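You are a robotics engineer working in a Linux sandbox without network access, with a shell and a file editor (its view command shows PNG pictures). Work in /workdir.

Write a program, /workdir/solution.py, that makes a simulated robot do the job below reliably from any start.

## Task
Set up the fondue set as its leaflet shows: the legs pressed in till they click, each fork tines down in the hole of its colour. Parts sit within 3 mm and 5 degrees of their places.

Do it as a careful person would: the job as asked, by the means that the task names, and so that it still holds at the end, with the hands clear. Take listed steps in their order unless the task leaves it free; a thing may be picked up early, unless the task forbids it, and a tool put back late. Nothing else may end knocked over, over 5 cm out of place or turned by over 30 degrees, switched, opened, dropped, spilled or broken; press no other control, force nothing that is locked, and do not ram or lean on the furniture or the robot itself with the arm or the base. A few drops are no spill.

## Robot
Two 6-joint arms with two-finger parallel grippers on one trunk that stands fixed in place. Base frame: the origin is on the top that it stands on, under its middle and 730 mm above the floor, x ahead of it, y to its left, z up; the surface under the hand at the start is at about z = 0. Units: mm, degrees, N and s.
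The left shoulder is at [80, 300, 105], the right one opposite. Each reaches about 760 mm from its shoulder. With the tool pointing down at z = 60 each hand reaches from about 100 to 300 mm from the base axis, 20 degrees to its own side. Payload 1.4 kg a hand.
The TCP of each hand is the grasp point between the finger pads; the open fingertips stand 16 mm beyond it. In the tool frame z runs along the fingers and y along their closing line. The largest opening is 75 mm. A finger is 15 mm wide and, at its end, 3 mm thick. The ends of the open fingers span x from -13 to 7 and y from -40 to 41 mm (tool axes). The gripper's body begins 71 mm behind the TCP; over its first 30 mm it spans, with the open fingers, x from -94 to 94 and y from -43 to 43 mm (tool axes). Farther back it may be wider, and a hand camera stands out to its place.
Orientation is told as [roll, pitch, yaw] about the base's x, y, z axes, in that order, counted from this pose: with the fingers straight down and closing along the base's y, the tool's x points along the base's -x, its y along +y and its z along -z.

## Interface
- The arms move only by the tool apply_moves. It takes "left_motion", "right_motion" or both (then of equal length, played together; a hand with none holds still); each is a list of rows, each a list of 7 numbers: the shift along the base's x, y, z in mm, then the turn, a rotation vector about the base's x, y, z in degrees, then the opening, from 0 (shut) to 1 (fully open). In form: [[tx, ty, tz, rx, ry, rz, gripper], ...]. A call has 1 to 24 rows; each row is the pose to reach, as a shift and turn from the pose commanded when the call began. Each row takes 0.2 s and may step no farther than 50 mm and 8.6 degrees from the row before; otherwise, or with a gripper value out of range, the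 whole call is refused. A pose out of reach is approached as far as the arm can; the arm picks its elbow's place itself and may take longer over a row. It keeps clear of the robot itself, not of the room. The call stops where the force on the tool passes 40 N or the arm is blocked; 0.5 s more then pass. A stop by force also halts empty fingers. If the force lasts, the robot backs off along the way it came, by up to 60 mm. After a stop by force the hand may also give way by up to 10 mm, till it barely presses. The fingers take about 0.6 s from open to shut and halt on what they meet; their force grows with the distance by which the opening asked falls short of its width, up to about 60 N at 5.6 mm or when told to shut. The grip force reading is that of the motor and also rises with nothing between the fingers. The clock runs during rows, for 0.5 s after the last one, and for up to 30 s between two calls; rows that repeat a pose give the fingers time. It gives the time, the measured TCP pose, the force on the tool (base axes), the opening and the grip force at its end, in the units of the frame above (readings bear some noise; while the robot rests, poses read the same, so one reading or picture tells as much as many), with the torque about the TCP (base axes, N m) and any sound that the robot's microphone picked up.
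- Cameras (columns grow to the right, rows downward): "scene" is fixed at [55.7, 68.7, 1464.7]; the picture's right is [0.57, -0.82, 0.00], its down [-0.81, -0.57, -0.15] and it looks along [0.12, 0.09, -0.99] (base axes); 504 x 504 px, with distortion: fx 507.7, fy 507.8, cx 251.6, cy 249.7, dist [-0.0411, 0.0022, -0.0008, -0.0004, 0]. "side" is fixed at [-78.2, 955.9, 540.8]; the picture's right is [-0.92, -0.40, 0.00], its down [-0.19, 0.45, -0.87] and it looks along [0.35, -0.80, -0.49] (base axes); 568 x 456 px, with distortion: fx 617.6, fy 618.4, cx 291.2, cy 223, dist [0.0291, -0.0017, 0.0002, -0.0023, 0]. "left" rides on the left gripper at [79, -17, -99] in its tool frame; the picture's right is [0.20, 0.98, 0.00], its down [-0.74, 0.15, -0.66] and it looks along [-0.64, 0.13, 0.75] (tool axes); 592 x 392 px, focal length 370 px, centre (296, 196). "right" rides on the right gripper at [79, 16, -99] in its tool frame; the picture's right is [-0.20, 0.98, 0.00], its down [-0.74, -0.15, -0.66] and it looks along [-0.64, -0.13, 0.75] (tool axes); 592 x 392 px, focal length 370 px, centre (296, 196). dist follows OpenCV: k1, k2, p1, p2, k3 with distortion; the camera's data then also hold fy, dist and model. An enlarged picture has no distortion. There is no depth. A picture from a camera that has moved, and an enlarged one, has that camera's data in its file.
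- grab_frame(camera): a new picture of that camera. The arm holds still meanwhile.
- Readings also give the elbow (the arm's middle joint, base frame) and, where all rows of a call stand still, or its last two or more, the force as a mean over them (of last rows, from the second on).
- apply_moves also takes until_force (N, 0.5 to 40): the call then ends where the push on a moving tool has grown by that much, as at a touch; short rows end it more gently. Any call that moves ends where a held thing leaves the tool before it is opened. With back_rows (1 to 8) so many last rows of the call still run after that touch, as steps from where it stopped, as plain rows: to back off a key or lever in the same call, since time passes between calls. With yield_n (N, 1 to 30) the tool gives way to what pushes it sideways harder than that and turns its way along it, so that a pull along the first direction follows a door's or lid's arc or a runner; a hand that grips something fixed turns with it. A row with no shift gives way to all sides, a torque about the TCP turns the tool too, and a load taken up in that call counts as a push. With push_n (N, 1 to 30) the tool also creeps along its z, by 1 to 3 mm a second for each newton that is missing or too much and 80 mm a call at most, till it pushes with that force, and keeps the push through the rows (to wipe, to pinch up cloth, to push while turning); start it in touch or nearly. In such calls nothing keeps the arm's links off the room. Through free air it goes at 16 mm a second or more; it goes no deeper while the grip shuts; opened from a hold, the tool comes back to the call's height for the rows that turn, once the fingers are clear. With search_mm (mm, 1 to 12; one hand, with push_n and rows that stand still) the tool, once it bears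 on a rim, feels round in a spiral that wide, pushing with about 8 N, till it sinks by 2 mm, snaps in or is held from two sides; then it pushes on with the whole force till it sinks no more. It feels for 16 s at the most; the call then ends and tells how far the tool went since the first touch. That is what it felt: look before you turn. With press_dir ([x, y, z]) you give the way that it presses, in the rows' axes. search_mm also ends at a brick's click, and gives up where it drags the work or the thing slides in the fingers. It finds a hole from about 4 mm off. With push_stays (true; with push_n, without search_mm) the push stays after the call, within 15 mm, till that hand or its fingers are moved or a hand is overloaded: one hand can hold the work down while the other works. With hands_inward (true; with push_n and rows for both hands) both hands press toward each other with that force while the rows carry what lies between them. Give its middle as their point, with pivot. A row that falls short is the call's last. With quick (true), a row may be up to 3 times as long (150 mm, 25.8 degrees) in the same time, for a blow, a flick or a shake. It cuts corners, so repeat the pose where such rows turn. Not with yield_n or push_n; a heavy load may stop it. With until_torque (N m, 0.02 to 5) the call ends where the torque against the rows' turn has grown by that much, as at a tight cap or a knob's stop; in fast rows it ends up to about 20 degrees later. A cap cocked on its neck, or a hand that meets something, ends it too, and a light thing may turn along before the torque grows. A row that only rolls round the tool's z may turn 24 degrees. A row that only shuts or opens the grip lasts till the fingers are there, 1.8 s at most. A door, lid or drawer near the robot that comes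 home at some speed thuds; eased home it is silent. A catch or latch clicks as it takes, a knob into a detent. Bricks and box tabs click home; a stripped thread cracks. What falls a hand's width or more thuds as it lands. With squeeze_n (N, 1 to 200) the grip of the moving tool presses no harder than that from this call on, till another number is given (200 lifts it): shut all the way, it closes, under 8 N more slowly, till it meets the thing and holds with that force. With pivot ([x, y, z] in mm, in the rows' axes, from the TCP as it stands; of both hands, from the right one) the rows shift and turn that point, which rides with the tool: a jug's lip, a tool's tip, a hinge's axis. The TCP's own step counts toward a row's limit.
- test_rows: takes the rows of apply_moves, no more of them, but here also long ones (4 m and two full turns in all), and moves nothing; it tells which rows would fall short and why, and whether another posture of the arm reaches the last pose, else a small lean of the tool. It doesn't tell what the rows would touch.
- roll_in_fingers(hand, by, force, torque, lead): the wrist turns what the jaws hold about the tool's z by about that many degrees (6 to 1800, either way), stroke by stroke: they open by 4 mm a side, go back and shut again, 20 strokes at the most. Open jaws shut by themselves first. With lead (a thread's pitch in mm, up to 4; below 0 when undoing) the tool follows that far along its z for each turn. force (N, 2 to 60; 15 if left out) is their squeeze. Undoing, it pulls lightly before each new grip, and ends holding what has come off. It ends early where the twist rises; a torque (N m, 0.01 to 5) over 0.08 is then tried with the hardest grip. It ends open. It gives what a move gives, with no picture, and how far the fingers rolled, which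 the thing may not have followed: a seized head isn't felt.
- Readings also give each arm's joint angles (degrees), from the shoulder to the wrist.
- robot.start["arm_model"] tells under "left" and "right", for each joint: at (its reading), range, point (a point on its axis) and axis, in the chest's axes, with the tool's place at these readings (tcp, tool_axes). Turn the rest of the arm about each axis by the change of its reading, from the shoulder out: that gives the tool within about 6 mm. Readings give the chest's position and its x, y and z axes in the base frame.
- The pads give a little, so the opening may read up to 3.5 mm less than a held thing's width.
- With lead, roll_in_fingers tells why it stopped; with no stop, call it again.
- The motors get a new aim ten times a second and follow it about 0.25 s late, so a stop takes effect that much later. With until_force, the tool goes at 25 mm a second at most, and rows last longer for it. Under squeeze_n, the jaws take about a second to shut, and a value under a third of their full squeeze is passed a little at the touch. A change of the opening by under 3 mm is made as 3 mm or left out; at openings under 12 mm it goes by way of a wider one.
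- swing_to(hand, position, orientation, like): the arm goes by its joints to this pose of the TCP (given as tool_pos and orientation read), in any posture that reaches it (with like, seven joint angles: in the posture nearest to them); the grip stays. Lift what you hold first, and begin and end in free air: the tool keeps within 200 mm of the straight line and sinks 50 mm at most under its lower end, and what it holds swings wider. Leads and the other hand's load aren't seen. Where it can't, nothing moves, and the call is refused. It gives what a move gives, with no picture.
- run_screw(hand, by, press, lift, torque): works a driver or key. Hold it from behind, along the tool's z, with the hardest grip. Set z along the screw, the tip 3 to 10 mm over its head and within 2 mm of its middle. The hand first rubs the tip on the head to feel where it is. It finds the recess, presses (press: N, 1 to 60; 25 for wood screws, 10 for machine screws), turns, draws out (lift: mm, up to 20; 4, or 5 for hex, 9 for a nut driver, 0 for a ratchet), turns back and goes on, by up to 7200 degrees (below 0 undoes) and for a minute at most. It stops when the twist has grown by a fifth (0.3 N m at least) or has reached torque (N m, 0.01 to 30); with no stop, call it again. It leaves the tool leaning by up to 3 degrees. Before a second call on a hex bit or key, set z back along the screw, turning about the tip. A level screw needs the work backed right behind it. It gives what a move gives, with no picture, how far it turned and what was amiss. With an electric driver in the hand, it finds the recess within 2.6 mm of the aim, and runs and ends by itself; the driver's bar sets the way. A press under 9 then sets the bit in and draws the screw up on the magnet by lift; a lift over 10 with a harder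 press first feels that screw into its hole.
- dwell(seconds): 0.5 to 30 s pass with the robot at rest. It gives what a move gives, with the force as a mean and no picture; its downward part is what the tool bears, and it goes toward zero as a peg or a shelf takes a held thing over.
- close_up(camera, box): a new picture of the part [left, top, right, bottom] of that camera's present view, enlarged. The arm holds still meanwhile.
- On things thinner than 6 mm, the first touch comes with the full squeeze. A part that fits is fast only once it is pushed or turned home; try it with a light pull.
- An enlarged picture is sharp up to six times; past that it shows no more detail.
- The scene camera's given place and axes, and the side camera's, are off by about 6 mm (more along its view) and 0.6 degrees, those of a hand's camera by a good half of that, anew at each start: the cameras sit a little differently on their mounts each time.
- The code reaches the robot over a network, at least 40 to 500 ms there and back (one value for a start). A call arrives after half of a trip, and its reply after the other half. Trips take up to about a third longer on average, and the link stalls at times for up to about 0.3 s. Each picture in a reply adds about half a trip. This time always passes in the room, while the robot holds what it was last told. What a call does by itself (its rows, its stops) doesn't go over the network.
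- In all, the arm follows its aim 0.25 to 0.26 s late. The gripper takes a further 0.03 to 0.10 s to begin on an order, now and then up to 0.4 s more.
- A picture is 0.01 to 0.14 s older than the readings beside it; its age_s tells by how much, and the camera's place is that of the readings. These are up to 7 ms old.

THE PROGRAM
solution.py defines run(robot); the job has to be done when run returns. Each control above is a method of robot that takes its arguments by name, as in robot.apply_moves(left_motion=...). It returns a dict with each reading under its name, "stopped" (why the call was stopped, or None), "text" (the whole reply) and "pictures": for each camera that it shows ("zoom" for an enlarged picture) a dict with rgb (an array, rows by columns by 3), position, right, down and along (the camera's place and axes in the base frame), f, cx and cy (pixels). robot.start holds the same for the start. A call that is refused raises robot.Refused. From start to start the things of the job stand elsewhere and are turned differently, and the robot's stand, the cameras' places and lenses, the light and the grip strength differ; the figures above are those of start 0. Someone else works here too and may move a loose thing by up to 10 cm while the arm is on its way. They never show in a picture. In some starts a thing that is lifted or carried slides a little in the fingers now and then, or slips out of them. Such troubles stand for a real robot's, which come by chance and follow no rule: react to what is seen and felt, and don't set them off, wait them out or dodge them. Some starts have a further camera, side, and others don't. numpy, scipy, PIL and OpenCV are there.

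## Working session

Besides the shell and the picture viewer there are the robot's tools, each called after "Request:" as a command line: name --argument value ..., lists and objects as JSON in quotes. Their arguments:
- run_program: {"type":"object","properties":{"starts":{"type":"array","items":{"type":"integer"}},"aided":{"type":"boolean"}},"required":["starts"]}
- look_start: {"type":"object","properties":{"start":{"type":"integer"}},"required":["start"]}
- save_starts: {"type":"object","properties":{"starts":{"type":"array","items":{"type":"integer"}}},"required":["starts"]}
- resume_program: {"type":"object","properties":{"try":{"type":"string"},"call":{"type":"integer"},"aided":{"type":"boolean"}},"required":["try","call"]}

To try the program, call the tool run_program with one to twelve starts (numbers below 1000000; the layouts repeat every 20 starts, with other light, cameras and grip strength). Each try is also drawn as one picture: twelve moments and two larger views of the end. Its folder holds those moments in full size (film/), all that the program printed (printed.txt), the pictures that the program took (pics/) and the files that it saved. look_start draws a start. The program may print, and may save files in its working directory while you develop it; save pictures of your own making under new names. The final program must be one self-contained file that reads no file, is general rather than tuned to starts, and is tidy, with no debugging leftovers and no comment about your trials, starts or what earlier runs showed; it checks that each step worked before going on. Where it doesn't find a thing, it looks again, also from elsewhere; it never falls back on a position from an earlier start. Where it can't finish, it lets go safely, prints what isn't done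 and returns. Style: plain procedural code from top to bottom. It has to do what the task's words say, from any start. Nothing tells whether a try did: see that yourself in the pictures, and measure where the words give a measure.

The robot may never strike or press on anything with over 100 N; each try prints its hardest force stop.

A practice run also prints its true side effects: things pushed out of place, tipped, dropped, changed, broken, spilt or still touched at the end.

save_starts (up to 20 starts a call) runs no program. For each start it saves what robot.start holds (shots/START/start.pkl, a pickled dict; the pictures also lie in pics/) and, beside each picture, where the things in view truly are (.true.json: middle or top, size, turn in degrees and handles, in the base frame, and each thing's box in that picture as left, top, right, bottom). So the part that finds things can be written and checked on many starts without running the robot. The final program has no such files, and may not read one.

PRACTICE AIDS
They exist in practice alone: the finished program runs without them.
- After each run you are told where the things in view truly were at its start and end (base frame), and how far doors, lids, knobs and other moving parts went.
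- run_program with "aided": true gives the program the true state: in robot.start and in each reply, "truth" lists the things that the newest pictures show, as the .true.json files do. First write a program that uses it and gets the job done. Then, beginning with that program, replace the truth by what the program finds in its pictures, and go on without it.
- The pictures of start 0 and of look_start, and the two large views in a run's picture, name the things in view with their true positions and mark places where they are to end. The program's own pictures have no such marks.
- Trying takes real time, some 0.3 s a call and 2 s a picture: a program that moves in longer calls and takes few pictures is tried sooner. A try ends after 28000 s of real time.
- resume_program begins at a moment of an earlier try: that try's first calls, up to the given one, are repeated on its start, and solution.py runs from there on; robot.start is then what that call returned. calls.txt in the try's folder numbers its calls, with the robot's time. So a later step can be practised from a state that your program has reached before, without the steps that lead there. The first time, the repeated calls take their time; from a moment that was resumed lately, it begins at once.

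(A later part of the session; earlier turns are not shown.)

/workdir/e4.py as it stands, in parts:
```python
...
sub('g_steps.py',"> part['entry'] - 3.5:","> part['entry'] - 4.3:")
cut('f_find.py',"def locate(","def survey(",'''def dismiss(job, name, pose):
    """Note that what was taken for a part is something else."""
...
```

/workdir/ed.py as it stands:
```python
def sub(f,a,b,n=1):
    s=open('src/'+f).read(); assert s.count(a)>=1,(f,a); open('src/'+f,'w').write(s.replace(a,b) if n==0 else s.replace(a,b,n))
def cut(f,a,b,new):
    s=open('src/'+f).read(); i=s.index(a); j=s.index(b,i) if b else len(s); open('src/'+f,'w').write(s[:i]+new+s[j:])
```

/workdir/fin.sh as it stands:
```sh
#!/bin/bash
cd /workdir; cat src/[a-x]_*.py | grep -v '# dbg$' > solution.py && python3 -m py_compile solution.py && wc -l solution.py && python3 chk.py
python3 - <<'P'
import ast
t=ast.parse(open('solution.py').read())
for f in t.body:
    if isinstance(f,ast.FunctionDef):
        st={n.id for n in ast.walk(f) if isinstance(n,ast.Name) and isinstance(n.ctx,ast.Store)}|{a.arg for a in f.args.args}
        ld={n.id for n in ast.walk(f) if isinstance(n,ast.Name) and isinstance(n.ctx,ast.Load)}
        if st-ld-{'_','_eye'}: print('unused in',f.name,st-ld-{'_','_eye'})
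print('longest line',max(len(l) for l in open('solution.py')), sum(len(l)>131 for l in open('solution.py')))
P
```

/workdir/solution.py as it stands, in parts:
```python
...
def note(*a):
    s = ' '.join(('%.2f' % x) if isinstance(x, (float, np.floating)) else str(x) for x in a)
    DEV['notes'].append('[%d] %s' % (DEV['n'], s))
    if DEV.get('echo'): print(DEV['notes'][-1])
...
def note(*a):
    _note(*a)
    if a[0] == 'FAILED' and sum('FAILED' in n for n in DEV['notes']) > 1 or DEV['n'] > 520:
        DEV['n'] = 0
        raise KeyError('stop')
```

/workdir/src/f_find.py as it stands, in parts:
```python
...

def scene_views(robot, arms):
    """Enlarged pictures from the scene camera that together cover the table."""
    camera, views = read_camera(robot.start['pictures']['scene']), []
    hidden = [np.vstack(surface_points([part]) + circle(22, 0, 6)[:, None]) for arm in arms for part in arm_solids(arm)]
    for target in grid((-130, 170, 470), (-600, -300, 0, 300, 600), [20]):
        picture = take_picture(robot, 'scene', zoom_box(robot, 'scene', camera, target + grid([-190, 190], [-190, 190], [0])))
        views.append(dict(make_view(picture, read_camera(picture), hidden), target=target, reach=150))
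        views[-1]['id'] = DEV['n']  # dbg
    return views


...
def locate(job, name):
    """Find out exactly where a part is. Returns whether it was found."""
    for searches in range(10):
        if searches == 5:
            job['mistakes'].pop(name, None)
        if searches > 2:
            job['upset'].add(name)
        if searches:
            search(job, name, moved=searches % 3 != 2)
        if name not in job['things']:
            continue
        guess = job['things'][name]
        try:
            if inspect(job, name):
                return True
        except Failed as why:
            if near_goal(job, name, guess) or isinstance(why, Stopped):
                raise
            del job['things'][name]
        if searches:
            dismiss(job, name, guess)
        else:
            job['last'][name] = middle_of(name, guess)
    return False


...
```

Request:
run_program --starts '[184]' --aided true

```text
start 184: the program ran to its end; ended at 429 s after 213 calls; force stops 0; side effects: none; picture: runs/042_start184/film.png
truly, at the start (base frame, mm): burner cup middle [213.0, 187.0, 24.0], turned 11.0 degrees; fuel tin middle [92.0, 120.0, 15.0], turned -127.0 degrees; burner lid middle [244.0, 304.0, 25.0], turned 79.0 degrees; pot ring middle [425.0, 45.0, 16.0], turned -90.0 degrees; fondue pot middle [306.0, 531.0, 41.0], turned 58.0 degrees; fondue fork middle [261.0, 31.0, 27.0], turned -90.0 degrees; fondue fork middle [261.0, 115.0, 27.0], turned -90.0 degrees; fondue fork middle [261.0, -11.0, 27.0], turned -90.0 degrees; fondue fork middle [261.0, 73.0, 27.0], turned -90.0 degrees; stand leg middle [185.0, 580.0, 60.0], turned -90.0 degrees; stand leg middle [185.0, 530.0, 60.0], turned -90.0 degrees; stand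 leg middle [185.0, 480.0, 60.0], turned -90.0 degrees; fondue base middle [384.0, 290.0, 45.0], turned -90.0 degrees; grey work board middle [320.0, 290.0, 16.0], turned -90.0 degrees; teal t-shirt middle [338.0, -161.0, 32.0], its own corners (two of the hem, then the upper outer ends) [[259.0, -165.0, 1.0], [331.0, -157.0, 1.0], [387.0, -259.0, 1.0], [283.0, -84.0, 1.0]], the middle of its top edge [422.0, -183.0, 5.0], 20% lying open; fondue set leaflet middle [595.0, 290.0, 133.0], turned -90.0 degrees
truly, at the end (base frame, mm): burner cup middle [379.0, 315.0, 42.0], turned 46.0 degrees; fuel tin middle [381.0, 315.0, 47.0], turned -50.0 degrees; burner lid middle [381.0, 315.0, 64.0], turned 75.0 degrees; pot ring middle [425.0, 45.0, 16.0], turned -90.0 degrees; fondue pot middle [306.0, 531.0, 41.0], turned 58.0 degrees; fondue fork middle [261.0, 31.0, 27.0], turned -90.0 degrees; fondue fork middle [261.0, 115.0, 27.0], turned -90.0 degrees; fondue fork middle [261.0, -11.0, 27.0], turned -90.0 degrees; fondue fork middle [261.0, 73.0, 27.0], turned -90.0 degrees; stand leg middle [185.0, 580.0, 60.0], turned -90.0 degrees; stand leg middle [185.0, 530.0, 60.0], turned -90.0 degrees; stand leg middle [438.0, 315.0, 76.0], turned -146.0 degrees; grey work board middle [320.0, 290.0, 16.0], turned -90.0 degrees; fondue base middle [384.0, 290.0, 45.0], turned -90.0 degrees; teal t-shirt middle [338.0, -161.0, 32.0], its own corners (two of the hem, then the upper outer ends) [[259.0, -165.0, 1.0], [331.0, -157.0, 1.0], [387.0, -259.0, 1.0], [283.0, -84.0, 1.0]], the middle of its top edge [422.0, -183.0, 5.0], 20% lying open; fondue set leaflet middle [595.0, 290.0, 133.0], turned -90.0 degrees
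ok cup 105 241.6; ok tin 144 308.4; ok lid 180 368.7; ok leg 1 212 426.7; Stopped: enough. Not done: leg 2, leg 3, ring, pot, red fork, yellow fork, green fork, blue fork.
```

```bash
cd /workdir && grep -E "leads (leg|lid)|neighbour|grasp lid|part lid|FAILED" runs/042_start184/notes.txt | cut -c1-170 | head -50
```

```text
[17] leads lid 0.58 0.96[241. 314.  25.]0 0.24[214. 194.  25.]0 0.21[239. 333.  25.]0
[17] leads leg 1 0.58 0.51[518.  94.  52.]0 0.51[217. 136.  62.]0 0.45[517. 243.  52.]0
[17] leads leg 2 0.58 0.51[518.  94.  52.]0 0.51[217. 136.  62.]0 0.45[517. 243.  52.]0
[17] leads leg 3 0.58 0.51[518.  94.  52.]0 0.51[217. 136.  62.]0 0.45[517. 243.  52.]0
[60] leads leg 1 0.56 0.82[185. 489.  62.]0 0.79[185. 538.  62.]0 0.75[184. 589.  62.]0
[60] leads leg 2 0.56 0.79[185. 538.  62.]0 0.75[184. 589.  62.]0 0.65[182. 598.  62.]0
[60] leads leg 3 0.56 0.75[184. 589.  62.]0 0.65[182. 598.  62.]0 0.51[518.  94.  52.]0
[150] part lid 2 0.92 [-2.13  0.34  1.02 -0.26  0.16 -0.14] [239.03 314.18  11.02]
[150] grasp lid [33, 0] 0.99 0.99
[153] part lid 1 0.99 [ 2.09 -0.25 -1.78 -0.01  0.03  0.07] [241.16 313.99   9.24]
[156] part lid 1 1.00 [-0.1   0.15 -0.11 -0.01  0.05  0.  ] [241.04 314.14   9.13]
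[180] part lid 2 0.84 [ 0.24 -0.87  0.04  0.1   0.13 -0.09] [378.63 326.53  48.13]
```

```bash
cd /workdir && python3 - <<'P'
from ed import *
sub('f_find.py','''        if searches == 5:
            job['mistakes'].pop(name, None)''','''        if searches and job['arms'][0]['reply']['clock'] > PATIENCE:
            break
        if searches == 5:
            job['mistakes'].pop(name, None)''')
sub('f_find.py','''def scene_views(robot, arms):''','''PATIENCE = 2500  # s on the clock after which no new search is begun


def scene_views(robot, arms):''')
P
./fin.sh && cp solution.py final_v4.py && diff final_v3.py final_v4.py; grep -c "dbg\|note(" solution.py
```

```text
1756 solution.py
unused: ['run']
longest line 131 0
1165a1166,1168
> PATIENCE = 2500  # s on the clock after which no new search is begun
> 
> 
1338a1342,1343
>         if searches and job['arms'][0]['reply']['clock'] > PATIENCE:
>             break
1361a1367,1375
> def check_neighbours(job, name):
>     """Look again at the loose parts that are held to lie close by a part, and forget those that aren't there."""
>     middle = middle_of(name, job['things'][name])[None]
>     for other, pose in list(job['things'].items()):
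>         close = other != name and gaps_to(put_at(pose, PARTS[other]['solids']), middle)[0] < 70
>         if close and not near_goal(job, other, pose) and not inspect(job, other):
>             job['stands'] = [stand for stand in job['stands'] if length((stand[0] - pose)[:2, 3]) > 20]
> 
> 
1696a1711,1712
>                 if taking_merits(job, name, job['things'][name]).max() <= 0:
>                     check_neighbours(job, name)
0
```

Request:
run_program --starts '[175,176,177,178]' --aided false

```text
start 175: the program ran to its end; ended at 1616 s after 769 calls; force stops 0; side effects: none; picture: runs/043_start175/film.png
truly, at the start (base frame, mm): burner cup middle [228.0, 415.0, 24.0], turned 135.0 degrees; fuel tin middle [220.0, 295.0, 25.0], turned -90.0 degrees; burner lid middle [147.0, 200.0, 23.0], turned 59.0 degrees; pot ring middle [425.0, 45.0, 16.0], turned -90.0 degrees; fondue pot middle [393.0, 534.0, 41.0], turned 14.0 degrees; fondue fork middle [261.0, 31.0, 27.0], turned -90.0 degrees; fondue fork middle [261.0, 115.0, 27.0], turned -90.0 degrees; fondue fork middle [261.0, -11.0, 27.0], turned -90.0 degrees; fondue fork middle [261.0, 73.0, 27.0], turned -90.0 degrees; stand leg middle [185.0, 580.0, 60.0], turned -90.0 degrees; stand leg middle [185.0, 530.0, 60.0], turned -90.0 degrees; stand leg middle [185.0, 480.0, 60.0], turned -90.0 degrees; fondue base middle [384.0, 290.0, 45.0], turned -90.0 degrees; grey work board middle [320.0, 290.0, 16.0], turned -90.0 degrees; teal t-shirt middle [338.0, -161.0, 32.0], its own corners (two of the hem, then the upper outer ends) [[259.0, -165.0, 1.0], [331.0, -157.0, 1.0], [387.0, -259.0, 1.0], [283.0, -84.0, 1.0]], the middle of its top edge [422.0, -183.0, 5.0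], 20% lying open; fondue set leaflet middle [595.0, 290.0, 133.0], turned -90.0 degrees
truly, at the end (base frame, mm): burner cup middle [379.0, 315.0, 42.0], turned 129.0 degrees; fuel tin middle [380.0, 315.0, 47.0], turned -109.0 degrees; burner lid middle [380.0, 316.0, 64.0], turned 75.0 degrees; pot ring middle [379.0, 316.0, 116.0], turned -50.0 degrees; fondue pot middle [381.0, 316.0, 146.0], turned -91.0 degrees; fondue fork middle [437.0, 199.0, 121.0], turned 89.0 degrees; fondue fork middle [400.0, 199.0, 121.0], turned 92.0 degrees; fondue fork middle [364.0, 199.0, 121.0], turned 91.0 degrees; fondue fork middle [328.0, 199.0, 121.0], turned 91.0 degrees; stand leg middle [351.0, 265.0, 76.0], turned -170.0 degrees; stand leg middle [351.0, 365.0, 76.0], turned -140.0 degrees; stand leg middle [438.0, 315.0, 76.0], turned -150.0 degrees; grey work board middle [320.0, 290.0, 16.0], turned -90.0 degrees; fondue base middle [384.0, 290.0, 45.0], turned -90.0 degrees; teal t-shirt middle [338.0, -161.0, 32.0], its own corners (two of the hem, then the upper outer ends) [[259.0, -165.0, 1.0], [331.0, -157.0, 1.0], [387.0, -259.0, 1.0], [283.0, -84.0, 1.0]], the middle of its top edge [422.0, -183.0, 5.0], 20% lying open; fondue set leaflet middle [595.0, 290.0, 133.0], turned -90.0 degrees
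pot: the pot is no longer where it was
The fondue set is set up.

start 176: the program ran to its end; ended at 1473 s after 746 calls; force stops 0; side effects: none; picture: runs/043_start176/film.png
truly, at the start (base frame, mm): burner cup middle [297.0, 382.0, 24.0], turned -11.0 degrees; fuel tin middle [275.0, 251.0, 25.0], turned 88.0 degrees; burner lid middle [153.0, 167.0, 15.0], turned 99.0 degrees; pot ring middle [475.0, 45.0, 16.0], turned -90.0 degrees; fondue pot middle [354.0, 526.0, 41.0], turned 111.0 degrees; fondue fork middle [311.0, 31.0, 27.0], turned -90.0 degrees; fondue fork middle [311.0, 115.0, 27.0], turned -90.0 degrees; fondue fork middle [311.0, -11.0, 27.0], turned -90.0 degrees; fondue fork middle [311.0, 73.0, 27.0], turned -90.0 degrees; stand leg middle [235.0, 580.0, 60.0], turned -90.0 degrees; stand leg middle [235.0, 530.0, 60.0], turned -90.0 degrees; stand leg middle [235.0, 480.0, 60.0], turned -90.0 degrees; fondue base middle [434.0, 290.0, 45.0], turned -90.0 degrees; grey work board middle [370.0, 290.0, 16.0], turned -90.0 degrees; teal t-shirt middle [388.0, -161.0, 32.0], its own corners (two of the hem, then the upper outer ends) [[309.0, -165.0, 1.0], [381.0, -157.0, 1.0], [437.0, -259.0, 1.0], [333.0, -84.0, 1.0]], the middle of its top edge [472.0, -183.0, 5.0], 20% lying open; fondue set leaflet middle [645.0, 290.0, 133.0], turned -90.0 degrees
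truly, at the end (base frame, mm): burner cup middle [429.0, 314.0, 42.0], turned 24.0 degrees; fuel tin middle [430.0, 314.0, 47.0], turned 99.0 degrees; burner lid middle [430.0, 314.0, 64.0], turned 141.0 degrees; pot ring middle [430.0, 315.0, 116.0], turned -54.0 degrees; fondue pot middle [431.0, 315.0, 146.0], turned 90.0 degrees; fondue fork middle [486.0, 199.0, 121.0], turned 90.0 degrees; fondue fork middle [450.0, 199.0, 121.0], turned 89.0 degrees; fondue fork middle [414.0, 199.0, 121.0], turned 91.0 degrees; fondue fork middle [378.0, 199.0, 121.0], turned 90.0 degrees; stand leg middle [401.0, 365.0, 76.0], turned -140.0 degrees; stand leg middle [401.0, 265.0, 76.0], turned -156.0 degrees; stand leg middle [488.0, 315.0, 76.0], turned -138.0 degrees; grey work board middle [370.0, 290.0, 16.0], turned -90.0 degrees; fondue base middle [434.0, 290.0, 45.0], turned -90.0 degrees; teal t-shirt middle [388.0, -161.0, 32.0], its own corners (two of the hem, then the upper outer ends) [[309.0, -165.0, 1.0], [381.0, -157.0, 1.0], [437.0, -259.0, 1.0], [333.0, -84.0, 1.0]], the middle of its top edge [472.0, -183.0, 5.0], 20% lying open; fondue set leaflet middle [645.0, 290.0, 133.0], turned -90.0 degrees
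The fondue set is set up.

start 177: the program ran to its end; ended at 1191 s after 710 calls; force stops 0; side effects: none; picture: runs/043_start177/film.png
truly, at the start (base frame, mm): burner cup middle [271.0, 248.0, 24.0], turned 93.0 degrees; fuel tin middle [190.0, 148.0, 20.0], turned -95.0 degrees; burner lid middle [153.0, 61.0, 15.0], turned 152.0 degrees; pot ring middle [475.0, -5.0, 16.0], turned -90.0 degrees; fondue pot middle [410.0, 503.0, 41.0], turned -2.0 degrees; fondue fork middle [311.0, -19.0, 27.0], turned -90.0 degrees; fondue fork middle [311.0, 65.0, 27.0], turned -90.0 degrees; fondue fork middle [311.0, -61.0, 27.0], turned -90.0 degrees; fondue fork middle [311.0, 23.0, 27.0], turned -90.0 degrees; stand leg middle [235.0, 530.0, 60.0], turned -90.0 degrees; stand leg middle [235.0, 480.0, 60.0], turned -90.0 degrees; stand leg middle [235.0, 430.0, 60.0], turned -90.0 degrees; teal t-shirt middle [388.0, -211.0, 32.0], its own corners (two of the hem, then the upper outer ends) [[309.0, -215.0, 1.0], [381.0, -207.0, 1.0], [437.0, -309.0, 1.0], [333.0, -134.0, 1.0]], the middle of its top edge [472.0, -233.0, 5.0], 20% lying open; fondue base middle [434.0, 240.0, 45.0], turned -90.0 degrees; grey work board middle [370.0, 240.0, 16.0], turned -90.0 degrees; fondue set leaflet middle [645.0, 240.0, 133.0], turned -90.0 degrees
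truly, at the end (base frame, mm): burner cup middle [430.0, 265.0, 42.0], turned 110.0 degrees; fuel tin middle [430.0, 264.0, 47.0], turned -31.0 degrees; burner lid middle [430.0, 266.0, 64.0], turned -145.0 degrees; pot ring middle [430.0, 264.0, 116.0], turned -54.0 degrees; fondue pot middle [430.0, 265.0, 146.0], turned -89.0 degrees; fondue fork middle [487.0, 149.0, 121.0], turned 85.0 degrees; fondue fork middle [451.0, 149.0, 121.0], turned 93.0 degrees; fondue fork middle [414.0, 149.0, 121.0], turned 90.0 degrees; fondue fork middle [378.0, 149.0, 121.0], turned 89.0 degrees; stand leg middle [401.0, 215.0, 76.0], turned -153.0 degrees; stand leg middle [401.0, 315.0, 76.0], turned -140.0 degrees; stand leg middle [488.0, 265.0, 76.0], turned -123.0 degrees; grey work board middle [370.0, 240.0, 16.0], turned -90.0 degrees; teal t-shirt middle [388.0, -211.0, 32.0], its own corners (two of the hem, then the upper outer ends) [[309.0, -215.0, 1.0], [381.0, -207.0, 1.0], [437.0, -309.0, 1.0], [333.0, -134.0, 1.0]], the middle of its top edge [472.0, -233.0, 5.0], 20% lying open; fondue base middle [434.0, 240.0, 45.0], turned -90.0 degrees; fondue set leaflet middle [645.0, 240.0, 133.0], turned -90.0 degrees
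The fondue set is set up.

start 178: the program ran to its end; ended at 1418 s after 816 calls; force stops 0; side effects: none; picture: runs/043_start178/film.png
truly, at the start (base frame, mm): burner cup middle [259.0, 159.0, 24.0], turned 61.0 degrees; fuel tin middle [273.0, 265.0, 25.0], turned -96.0 degrees; burner lid middle [175.0, 84.0, 20.0], turned -4.0 degrees; pot ring middle [475.0, -5.0, 16.0], turned -90.0 degrees; fondue pot middle [345.0, 485.0, 41.0], turned 109.0 degrees; fondue fork middle [311.0, -19.0, 27.0], turned -90.0 degrees; fondue fork middle [311.0, 65.0, 27.0], turned -90.0 degrees; fondue fork middle [311.0, -61.0, 27.0], turned -90.0 degrees; fondue fork middle [311.0, 23.0, 27.0], turned -90.0 degrees; stand leg middle [235.0, 530.0, 60.0], turned -90.0 degrees; stand leg middle [235.0, 480.0, 60.0], turned -90.0 degrees; stand leg middle [235.0, 430.0, 60.0], turned -90.0 degrees; fondue base middle [434.0, 240.0, 45.0], turned -90.0 degrees; grey work board middle [370.0, 240.0, 16.0], turned -90.0 degrees; teal t-shirt middle [388.0, -211.0, 32.0], its own corners (two of the hem, then the upper outer ends) [[309.0, -215.0, 1.0], [381.0, -207.0, 1.0], [437.0, -309.0, 1.0], [333.0, -134.0, 1.0]], the middle of its top edge [472.0, -233.0, 5.0], 20% lying open; fondue set leaflet middle [645.0, 240.0, 133.0], turned -90.0 degrees
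truly, at the end (base frame, mm): burner cup middle [431.0, 266.0, 42.0], turned 70.0 degrees; fuel tin middle [431.0, 266.0, 47.0], turned -82.0 degrees; burner lid middle [431.0, 265.0, 64.0], turned 60.0 degrees; pot ring middle [431.0, 264.0, 116.0], turned -51.0 degrees; fondue pot middle [430.0, 265.0, 146.0], turned 90.0 degrees; fondue fork middle [487.0, 149.0, 121.0], turned 86.0 degrees; fondue fork middle [450.0, 149.0, 121.0], turned 90.0 degrees; fondue fork middle [415.0, 149.0, 121.0], turned 91.0 degrees; fondue fork middle [378.0, 149.0, 121.0], turned 89.0 degrees; stand leg middle [401.0, 215.0, 76.0], turned -153.0 degrees; stand leg middle [401.0, 315.0, 76.0], turned -133.0 degrees; stand leg middle [488.0, 265.0, 76.0], turned -124.0 degrees; grey work board middle [370.0, 240.0, 16.0], turned -90.0 degrees; teal t-shirt middle [388.0, -211.0, 32.0], its own corners (two of the hem, then the upper outer ends) [[309.0, -215.0, 1.0], [381.0, -207.0, 1.0], [437.0, -309.0, 1.0], [333.0, -134.0, 1.0]], the middle of its top edge [472.0, -233.0, 5.0], 20% lying open; fondue base middle [434.0, 240.0, 45.0], turned -90.0 degrees; fondue set leaflet middle [645.0, 240.0, 133.0], turned -90.0 degrees
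The fondue set is set up.
```

```bash
cd /workdir && cmp solution.py final_v4.py && cat > meas.py <<'P'
import numpy as np
R={181:((430,-135),[(429,-135),(428,-135),(429,-134),(429,-134),(430,-132)],[(487,-251),(451,-251),(415,-252),(378,-252)]),
190:((380,315),[(379,314),(380,315),(380,315),(380,316),(380,316)],[(437,199),(400,198),(364,199),(328,199)]),
191:((430,-135),[(429,-135),(430,-134),(430,-135),(431,-135),(430,-135)],[(487,-251),(450,-253),(414,-253),(378,-251)]),
172:((380,315),[(380,315),(382,315),(381,315),(380,315),(381,314)],[(436,199),(400,199),(364,198),(328,198)]),
173:((430,265),[(430,265),(431,264),(431,265),(431,264),(430,266)],[(486,148),(451,149),(414,148),(378,148)]),
175:((380,315),[(379,315),(380,315),(380,316),(379,316),(381,316)],[(437,199),(400,199),(364,199),(328,199)]),
176:((430,315),[(429,314),(430,314),(430,314),(430,315),(431,315)],[(486,199),(450,199),(414,199),(378,199)]),
177:((430,265),[(430,265),(430,264),(430,266),(430,264),(430,265)],[(487,149),(451,149),(414,149),(378,149)]),
178:((430,265),[(431,266),(431,266),(431,265),(431,264),(430,265)],[(487,149),(450,149),(415,149),(378,149)])}
for k,(s,p,f) in R.items():
    s=np.array(s);print(k,np.hypot(*(np.array(p)-s).T).round(1),np.hypot(*(np.array(f)-s-[[54,-117],[18,-117],[-18,-117],[-54,-117]]).T).round(1))
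P
python3 meas.py; python3 - <<'P'
import cv2,numpy as np
ims=[cv2.imread(f'/workdir/runs/{r}/film.png')[600:] for r in ('043_start175','043_start177','041_start181','041_start172')]
cv2.imwrite('/workdir/v/a.png',np.vstack(ims))
P
ls runs/043_start175/film; ls runs/041_start181/pics | grep png | sort -n | tail -3
```

```text
181 [1.  2.  1.4 1.4 3. ] [3.2 3.2 3.  2. ]
190 [1.4 0.  0.  1.  1. ] [3.2 2.  2.2 2.2]
191 [1. 1. 0. 1. 0.] [3.2 2.2 2.2 2.2]
172 [0.  2.  1.  0.  1.4] [2.2 2.2 2.  2. ]
173 [0.  1.4 1.  1.4 1. ] [2.  3.2 2.  2. ]
175 [1.  0.  1.  1.4 1.4] [3.2 2.2 2.2 2.2]
176 [1.4 1.  1.  0.  1. ] [2.2 2.2 2.2 2.2]
177 [0. 1. 1. 1. 0.] [3.2 3.2 2.2 2.2]
178 [1.4 1.4 1.  1.4 0. ] [3.2 2.2 3.2 2.2]
00_0s.png
01_69s.png
02_135s.png
03_191s.png
04_272s.png
05_375s.png
06_576s.png
07_800s.png
08_986s.png
09_1155s.png
10_1426s.png
11_1616s.png
863_zoom.png
866_zoom.png
869_zoom.png
```

View /workdir/v/a.png

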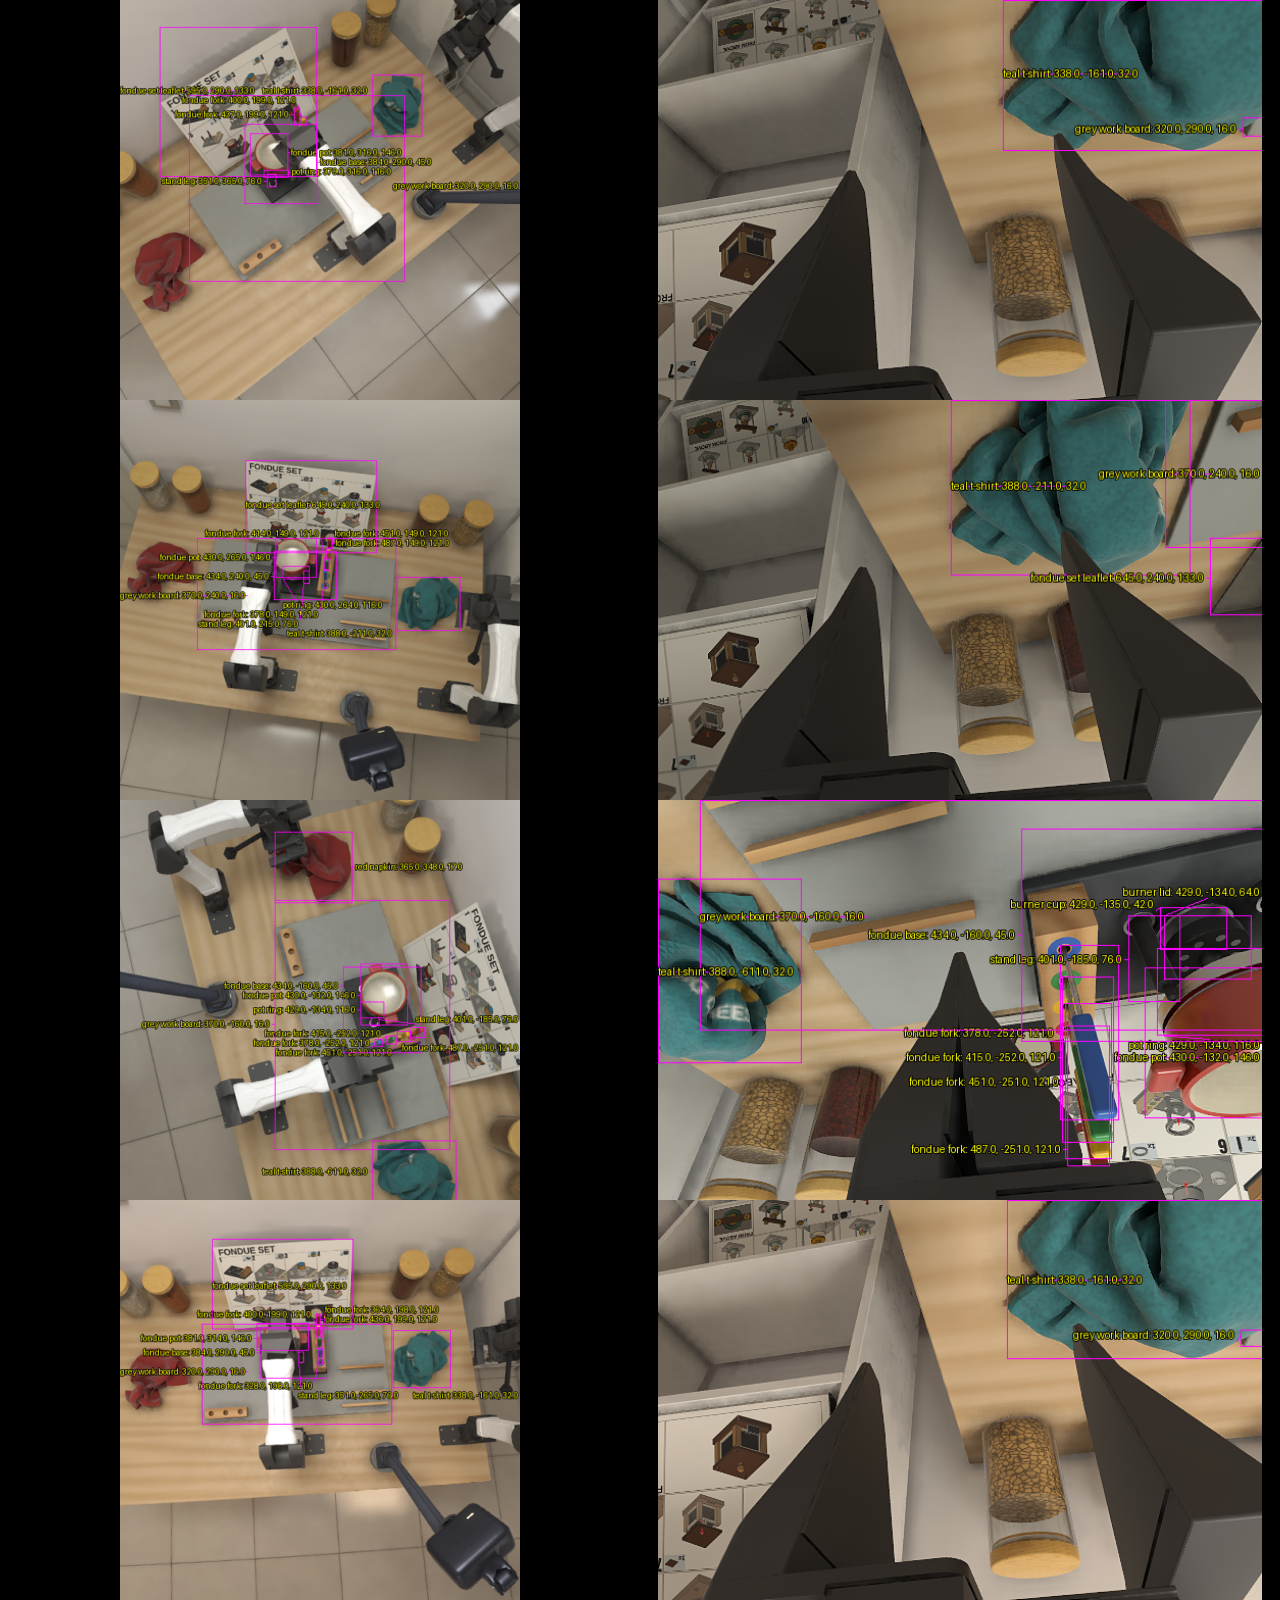

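```bash
cd /workdir && sed -n 1,62p src/e_look.py; grep -n "def read_camera" -A14 src/b_vision.py; grep -n "def tool_now" -A4 src/a_core.py; cat runs/041_start184/pics/081_left.json | head -c 700; echo; cat rl.py jb.py | head -50; grep -E "^\[(17|60)\] (leads|base at)" runs/042_start184/notes.txt | cut -c1-110
```

```text
# ------------------------------------------------------------------ looking with the hands

def viewpoints(job, arm, target, distances, room):
    """Reachable tool poses, `room` clear of everything, that point the camera at `target`; with motor angles and eyes."""
    yaw, pitch, roll, distance = grid(range(-165, 181, 15), (-10, 0, 8, 16, 26, 38, 52, 66), (-25, 0, 25), distances).T
    turns = about('z', heading(target - arm['foot'])) @ about('y', -pitch) @ about('x', roll) @ tilt(yaw)
    cameras = turns @ hand_camera(arm)
    eyes = target - cameras[:, :3, :3] @ unit(np.array([0, -0.22, 1])) * distance[:, None]
    tools = frame(eyes - cameras[:, :3, 3]) @ turns
    q = motor_angles(arm, tools)
    able = np.flatnonzero((joint_room(arm, q) > 4) & (eyes[:, 2] > target[2] + 0.3 * distance))
    gaps = arm_gaps(arm, q[able], obstacles(job, arm), hand_balls(arm, arm['opening'])).min(1)
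    able = able[gaps > np.clip(np.sort(gaps)[-20:].min(initial=room), room / 2, room)]
    if not len(able):
        raise Failed('there is no place to look from')
    return tools[able], q[able], eyes[able]


def two_viewpoints(job, arm, target, distances, name, *wanted, face=UP):
    """Two tool poses, on well different sides of a part, from which the camera sees most of each `wanted` set of points."""
    tools, q, eyes = viewpoints(job, arm, target, distances, 24)
    own = make_view(arm['robot'].start['pictures'][arm['hand']], hand_camera(arm), hand_hulls(arm['opening']))
    solids = behind(job, {'hand': arm['hand']}, name)['solids']
    shares = [(in_sight(solids, eyes[:, None], points) * pick_pixels(own['clear'], project(own, points, inverse(tools)))).mean(1)
              for points in wanted]
    seen = np.mean(shares, 0) - 3 * np.maximum(0.4 - np.min(shares, 0), 0)
    rays, way = eyes - target, np.abs(q - angles_now(arm)).max(1)
    cost = length(rays) / 100 + np.abs(angle(rays, face) - 40) / 25 + np.abs(q[:, 4] - 90) / 60 + np.abs(q[:, 5]) / 150 - 8 * seen
    sides = unit(rays[:, :2])
    pairs = (cost + way / 150)[:, None] + cost + 8 * (sides @ sides.T) ** 2 + np.abs(q[:, None] - q).max(-1) / 150
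    note('viewpoints', arm['hand'], len(q), pairs.min(), seen[list(np.unravel_index(pairs.argmin(), pairs.shape))])  # dbg
    return tools[list(np.unravel_index(pairs.argmin(), pairs.shape))]


def outline_points(thing, pose, count):
    """Some points spread over a thing's outline."""
    edges = thing['shape'](np.array([-200.0, 0, 400]))
    return carry(pose, edges[np.linspace(0, len(edges) - 1, count).astype(int), :3])


def behind(job, view, without=None):
    """The view with what may hide the part `without`, or else the base."""
    solids = set_solids(job, without)[0 if without else len(BASE['solids']):]
    for arm in job['arms']:
        solids += load_solids(arm, without)
        solids += [] if arm['hand'] == view['hand'] else arm_solids(arm)
    return dict(view, solids=solids)


def base_in(job, view, doubt):
    """The base's pose as it appears in a view whose direction may be off by `doubt` degrees."""
    view, step = behind(job, view), 0.6 if doubt > 3 else 0.3
    turns = np.arange(-doubt, doubt + 0.01, step)
    turns = frame(turn=grid(turns, turns, np.arange(-(doubt // 2), doubt // 2 + 1) * 1.5))
    poses = view['pose'] @ turns @ inverse(view['pose']) @ job['base']
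    pose = poses[best_match(view, visible_edges(view, BASE, job['base'])[::2], poses, step * 4).argmax()]
    for reach in (min(doubt, 5), 1.5):
        pose, quality, information = fit_outline([view], BASE, pose, [doubt] * 3 + [doubt / 2.5] * 3, reach)
    return pose, quality, information

210:def tool_now(arm):
211-    return true_tool(arm, angles_now(arm))
212-
213-
214-def width_now(arm):
{"position": [292.3, 322.7, 288.0], "right": [-0.5679, -0.8109, -0.1415], "down": [-0.7045, 0.3899, 0.5931], "along": [-0.4257, 0.4365, -0.7926], "f": 369.6, "cx": 296.0, "cy": 196.0, "age_s": 0.014}
import pickle,cv2,glob,numpy as np,sys
from mont import mont
for _f in sorted(glob.glob('src/[a-x]_*.py')): exec(compile(open(_f).read(),_f,'exec'))
np.set_printoptions(precision=2,suppress=True,linewidth=200)
DEV={'n':0}
def mark(*a):pass
def note(*a):pass
def rundir(r):
    if isinstance(r,str) and r.startswith('runs'): return r
    r=str(r).split('_');return sorted(glob.glob('runs/%03d_start%s'%(int(r[0]),r[1] if len(r)>1 else '*')))[0]
class Run:
    def __init__(s,r):
        s.d=rundir(r);s.log=pickle.load(open(s.d+'/log.pkl','rb'));s.marks=pickle.load(open(s.d+'/marks.pkl','rb'))
    def pic(s,n,cam=None):
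        P=s.log[n][1]['pictures'];p=dict(P[cam] if cam else list(P.values())[0]);p['rgb']=cv2.imdecode(p['rgb'],1)[:,:,::-1].copy();return p
    def im(s,n): return s.pic(n)['rgb'][:,:,::-1].copy()
    def ids(s): return [(i,r['kw'].get('camera')) for i,(n,r) in enumerate(s.log) if i and r['pictures']]
def dots(im,uv,col=(0,255,255),s=1,r=1.0):
    for u in np.reshape(uv,(-1,2)):
        if np.all(np.abs(u)<5000): cv2.circle(im,(int(round(((u[0]+.5)*s-.5)*16)),int(round(((u[1]+.5)*s-.5)*16))),int(16*r),col,-1,cv2.LINE_AA,4)
# rebuild the job of a recorded run as it was at call n
from rl import *
import rl,re
from t11 import arms_at,tile_groups,Fake
def job_at(R,n,quick=True):
    notes=open(R.d+'/notes.txt').read().split('\n')
    six=np.array(re.findall(r'\[([^\]]*)\]',[l for l in notes if 'base at' in l][-1])[-1].split(),float);base=nudge(six)
    f,arms=arms_at(R,n+1)
    for a in arms:
        m=[d for i,k,d in R.marks if k=='arm' and d['hand']==a['hand']][-1];a['fit']=m['fit'];a['barred']=[];a['command']=a['reading'];a['opening']=width_now(a)
    arms.sort(key=lambda a:length(a['foot']-base[:3,3]))
    job=dict(robot=f,arms=arms,base=base,board=base,things={},stands=[],last={},upset=set(),mistakes={},clicked=set(),shunned=[])
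    first={}
    for i,k,d in R.marks:
        if k=='inspect':
            first.setdefault(d[0],d[2])
            if i<=n and d[3] is not None: job['things'][d[0]]=d[3]
    if len(first)<12:
        from t11 import survey_job
        j=survey_job(R);note_parts(j,j['views'],{n:[] for n in PARTS},0.5)
        for k,v in j['things'].items(): first.setdefault(k,v)
    for k,v in first.items(): job['things'].setdefault(k,v)
    job['stands']=[solid(0,32,28,at=p[:2,3]) for k,p in first.items() if 'leg' in k]
    done=[k for k in PARTS if any(int(m)<=n for m in re.findall('ok %s (\\d+)'%k,open(R.d+'/printed.txt').read()))]
    for k in done:
        if 'leg' in k: job['things'][k]=goal_of(job,k)
    return job
def view_at(R,job,n):
    hand=R.log[n][1]['kw']['camera'];arm=[a for a in job['arms'] if a['hand']==hand][0]
    arm['reply']=[r for k,r in R.log[:n] if 'left_tool_pos' in r][-1]
[17] base at 0.97 [378.17 326.28   0.     0.     0.     0.54]
[17] leads cup 0.58 0.65[212. 196.  28.]0 0.46[243. 311.  28.]0 0.33[ 86. 124.  18.]0
[17] leads tin 0.58 0.74[ 90. 128.  20.]0 0.26[196.  65.  30.]0 0.26[196.  97.  30.]0
[17] leads lid 0.58 0.96[241. 314.  25.]0 0.24[214. 194.  25.]0 0.21[239. 333.  25.]0
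[17] leads leg 1 0.58 0.51[518.  94.  52.]0 0.51[217. 136.  62.]0 0.45[517. 243.  52.]0
[17] leads leg 2 0.58 0.51[518.  94.  52.]0 0.51[217. 136.  62.]0 0.45[517. 243.  52.]0
[17] leads leg 3 0.58 0.51[518.  94.  52.]0 0.51[217. 136.  62.]0 0.45[517. 243.  52.]0
[17] leads ring 0.58 0.77[425.  56.  22.]0 0.42[431.  65.  22.]0 0.42[413.  55.  22.]0
[17] leads pot 0.58 0.89[302. 543.  70.]0 0.31[300. 546.  70.]0 0.14[304. 534.  70.]0
[17] leads red fork 0.58 0.70[211.  40.  27.]89 0.54[220.  40.  27.]89 0.53[201.  40.  27.]89
[17] leads yellow fork 0.58 0.42[211. 125.  27.]89 0.38[319.  19.  27.]89 0.37[485. 158.  17.]89
[17] leads green fork 0.58 0.63[211.  -2.  27.]89 0.46[221.  -2.  27.]89 0.44[211.  82.  27.]89
[17] leads blue fork 0.58 0.70[211.  82.  27.]89 0.54[201.  82.  27.]89 0.52[220.  82.  27.]89
[60] leads leg 1 0.56 0.82[185. 489.  62.]0 0.79[185. 538.  62.]0 0.75[184. 589.  62.]0
[60] leads leg 2 0.56 0.79[185. 538.  62.]0 0.75[184. 589.  62.]0 0.65[182. 598.  62.]0
[60] leads leg 3 0.56 0.75[184. 589.  62.]0 0.65[182. 598.  62.]0 0.51[518.  94.  52.]0
[60] leads yellow fork 0.56 0.42[211. 125.  27.]89 0.38[319.  19.  27.]89 0.37[485. 158.  17.]89
```

```bash
cd /workdir && grep -n "def hand_view" -A22 src/*.py | cut -d- -f3- | head -30; grep -n "def read_camera" -A10 src/*.py | cut -d- -f3-; grep -n "def hand_camera" -A4 src/*.py | cut -d- -f3-; sed -n '/^def view_at/,$p' jb.py; sed -n '/^def survey_job/,/^def /p;/^def arms_at/,/^def /p;/^class Fake/,/^def /p' t11.py
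```

```text
src/b_vision.py:247:def hand_view(arm, points=None):
    """A picture from the hand's camera, enlarged round `points` if they are given."""
    robot, hand = arm['robot'], arm['hand']
    robot.dwell(seconds=0.5)  # the hand comes to rest later than the readings do
    box = None if points is None else zoom_box(robot, hand, tool_now(arm) @ hand_camera(arm), points)
    picture = take_picture(robot, hand, box)
    arm['reading'] = read_camera(picture) @ inverse(arm['camera'])
    tool = tool_now(arm)
    view = make_view(picture, tool @ hand_camera(arm), [carry(tool, part) for part in hand_hulls(width_now(arm))])
    view['id'] = DEV['n']  # dbg
    return dict(view, hand=hand, tool=tool, angles=angles_now(arm))
src/a_core.py:115:def read_camera(picture):
    axes = np.array([picture['right'], picture['down'], picture['along']]).T
    return frame(picture['position'], Rotation.from_matrix(axes).as_rotvec(degrees=True))


def describe_arm(robot, hand):
    """Link lengths, limits and present state of one arm."""
    model = robot.start['arm_model'][hand]
    chest = np.array(robot.start['chest position'])
    points, axes = np.array(model['point'])[JOINTS] + chest, np.array(model['axis'])[JOINTS]
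    angles = np.array(model['at'])[JOINTS]
src/a_core.py:191:def hand_camera(arm, fit=None):
    """The hand camera's true pose in the tool's frame."""
    return arm['camera'] @ nudge((arm['fit'] if fit is None else fit)[12:])


def view_at(R,job,n):
    hand=R.log[n][1]['kw']['camera'];arm=[a for a in job['arms'] if a['hand']==hand][0]
    arm['reply']=[r for k,r in R.log[:n] if 'left_tool_pos' in r][-1]
    class F:
        start=job['robot'].start
        def grab_frame(s,camera): return {'pictures':{camera:R.pic(n)}}
    arm['robot']=F();DEV['n']=n
    return hand_view(arm)
class Fake:
    def __init__(s,R,n):
        s.R,s.n=R,n; s.start=dict(R.log[0][1],pictures={c:R.pic(0,c) for c in R.log[0][1]['pictures']})
    def close_up(s,**k):
        if getattr(s,'blank',0): s.blank-=1;p=s.R.pic(s.n);p['rgb']*=0;return {'pictures':{'zoom':p}}
        s.n+=1; return {'pictures':{'zoom':s.R.pic(s.n-1)}}
def arms_at(R,n):
def arms_at(R,n):
    f=Fake(R,n);arms=[describe_arm(f,h) for h in ('left','right')]
    r=[r for k,r in R.log[:n] if 'left_tool_pos' in r][-1]
    for a in arms: a.update(reply=r,reading=read_tool(r,a['hand']))
    return f,arms
def tile_groups(R):
def survey_job(R):
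    f,arms=arms_at(R,tile_groups(R)[0]);f.blank=5*(int(R.d[5:8])<38);views=scene_views(f,arms)
    m,base=max(sightings(views,BASE,[resting(BASE,grid(np.arange(200,620,4),np.arange(-600,600,4),[0]),0,0)]),key=lambda l:l[0])
    job=dict(robot=f,arms=arms,base=base,board=base,views=views,things={},stands=[],last={},upset=set(),mistakes={},clicked=set())
    return job
if __name__=='__main__':
    R=Run(sys.argv[1]);name=sys.argv[2];job=survey_job(R);rl.note=lambda *a:0
    note_parts(job,job['views'],{n:[] for n in PARTS},0.58);rl.note=note
    for n in PARTS:
        if n==name: break
        job['things'][n]=goal_of(job,n)
    for n in PARTS: job['things'].setdefault(n,frame([0,0,-500]))
    job['last'][name]=middle_of(name,job['things'].pop(name))
    if len(sys.argv)>3: job['upset'].add(name)
    print(job['last'],job['base'][:3,3])
    for g in tile_groups(R)[1:3]:
        f,arms=arms_at(R,g);views=[dict(v,earlier=e) for v,e in zip(scene_views(f,arms),job['views'])]
        t=time.time();note_parts(job,views,{n:[] for n in PARTS},0.5);job['things'].pop(name,0)
        tr=[t for k,r in R.log[g:g+10] for t in r.get('truth',[]) if name.split()[0] in t['name']]
        print(g,round(time.time()-t),{(tuple(t['centre']),t['tilt']) for t in tr})
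```

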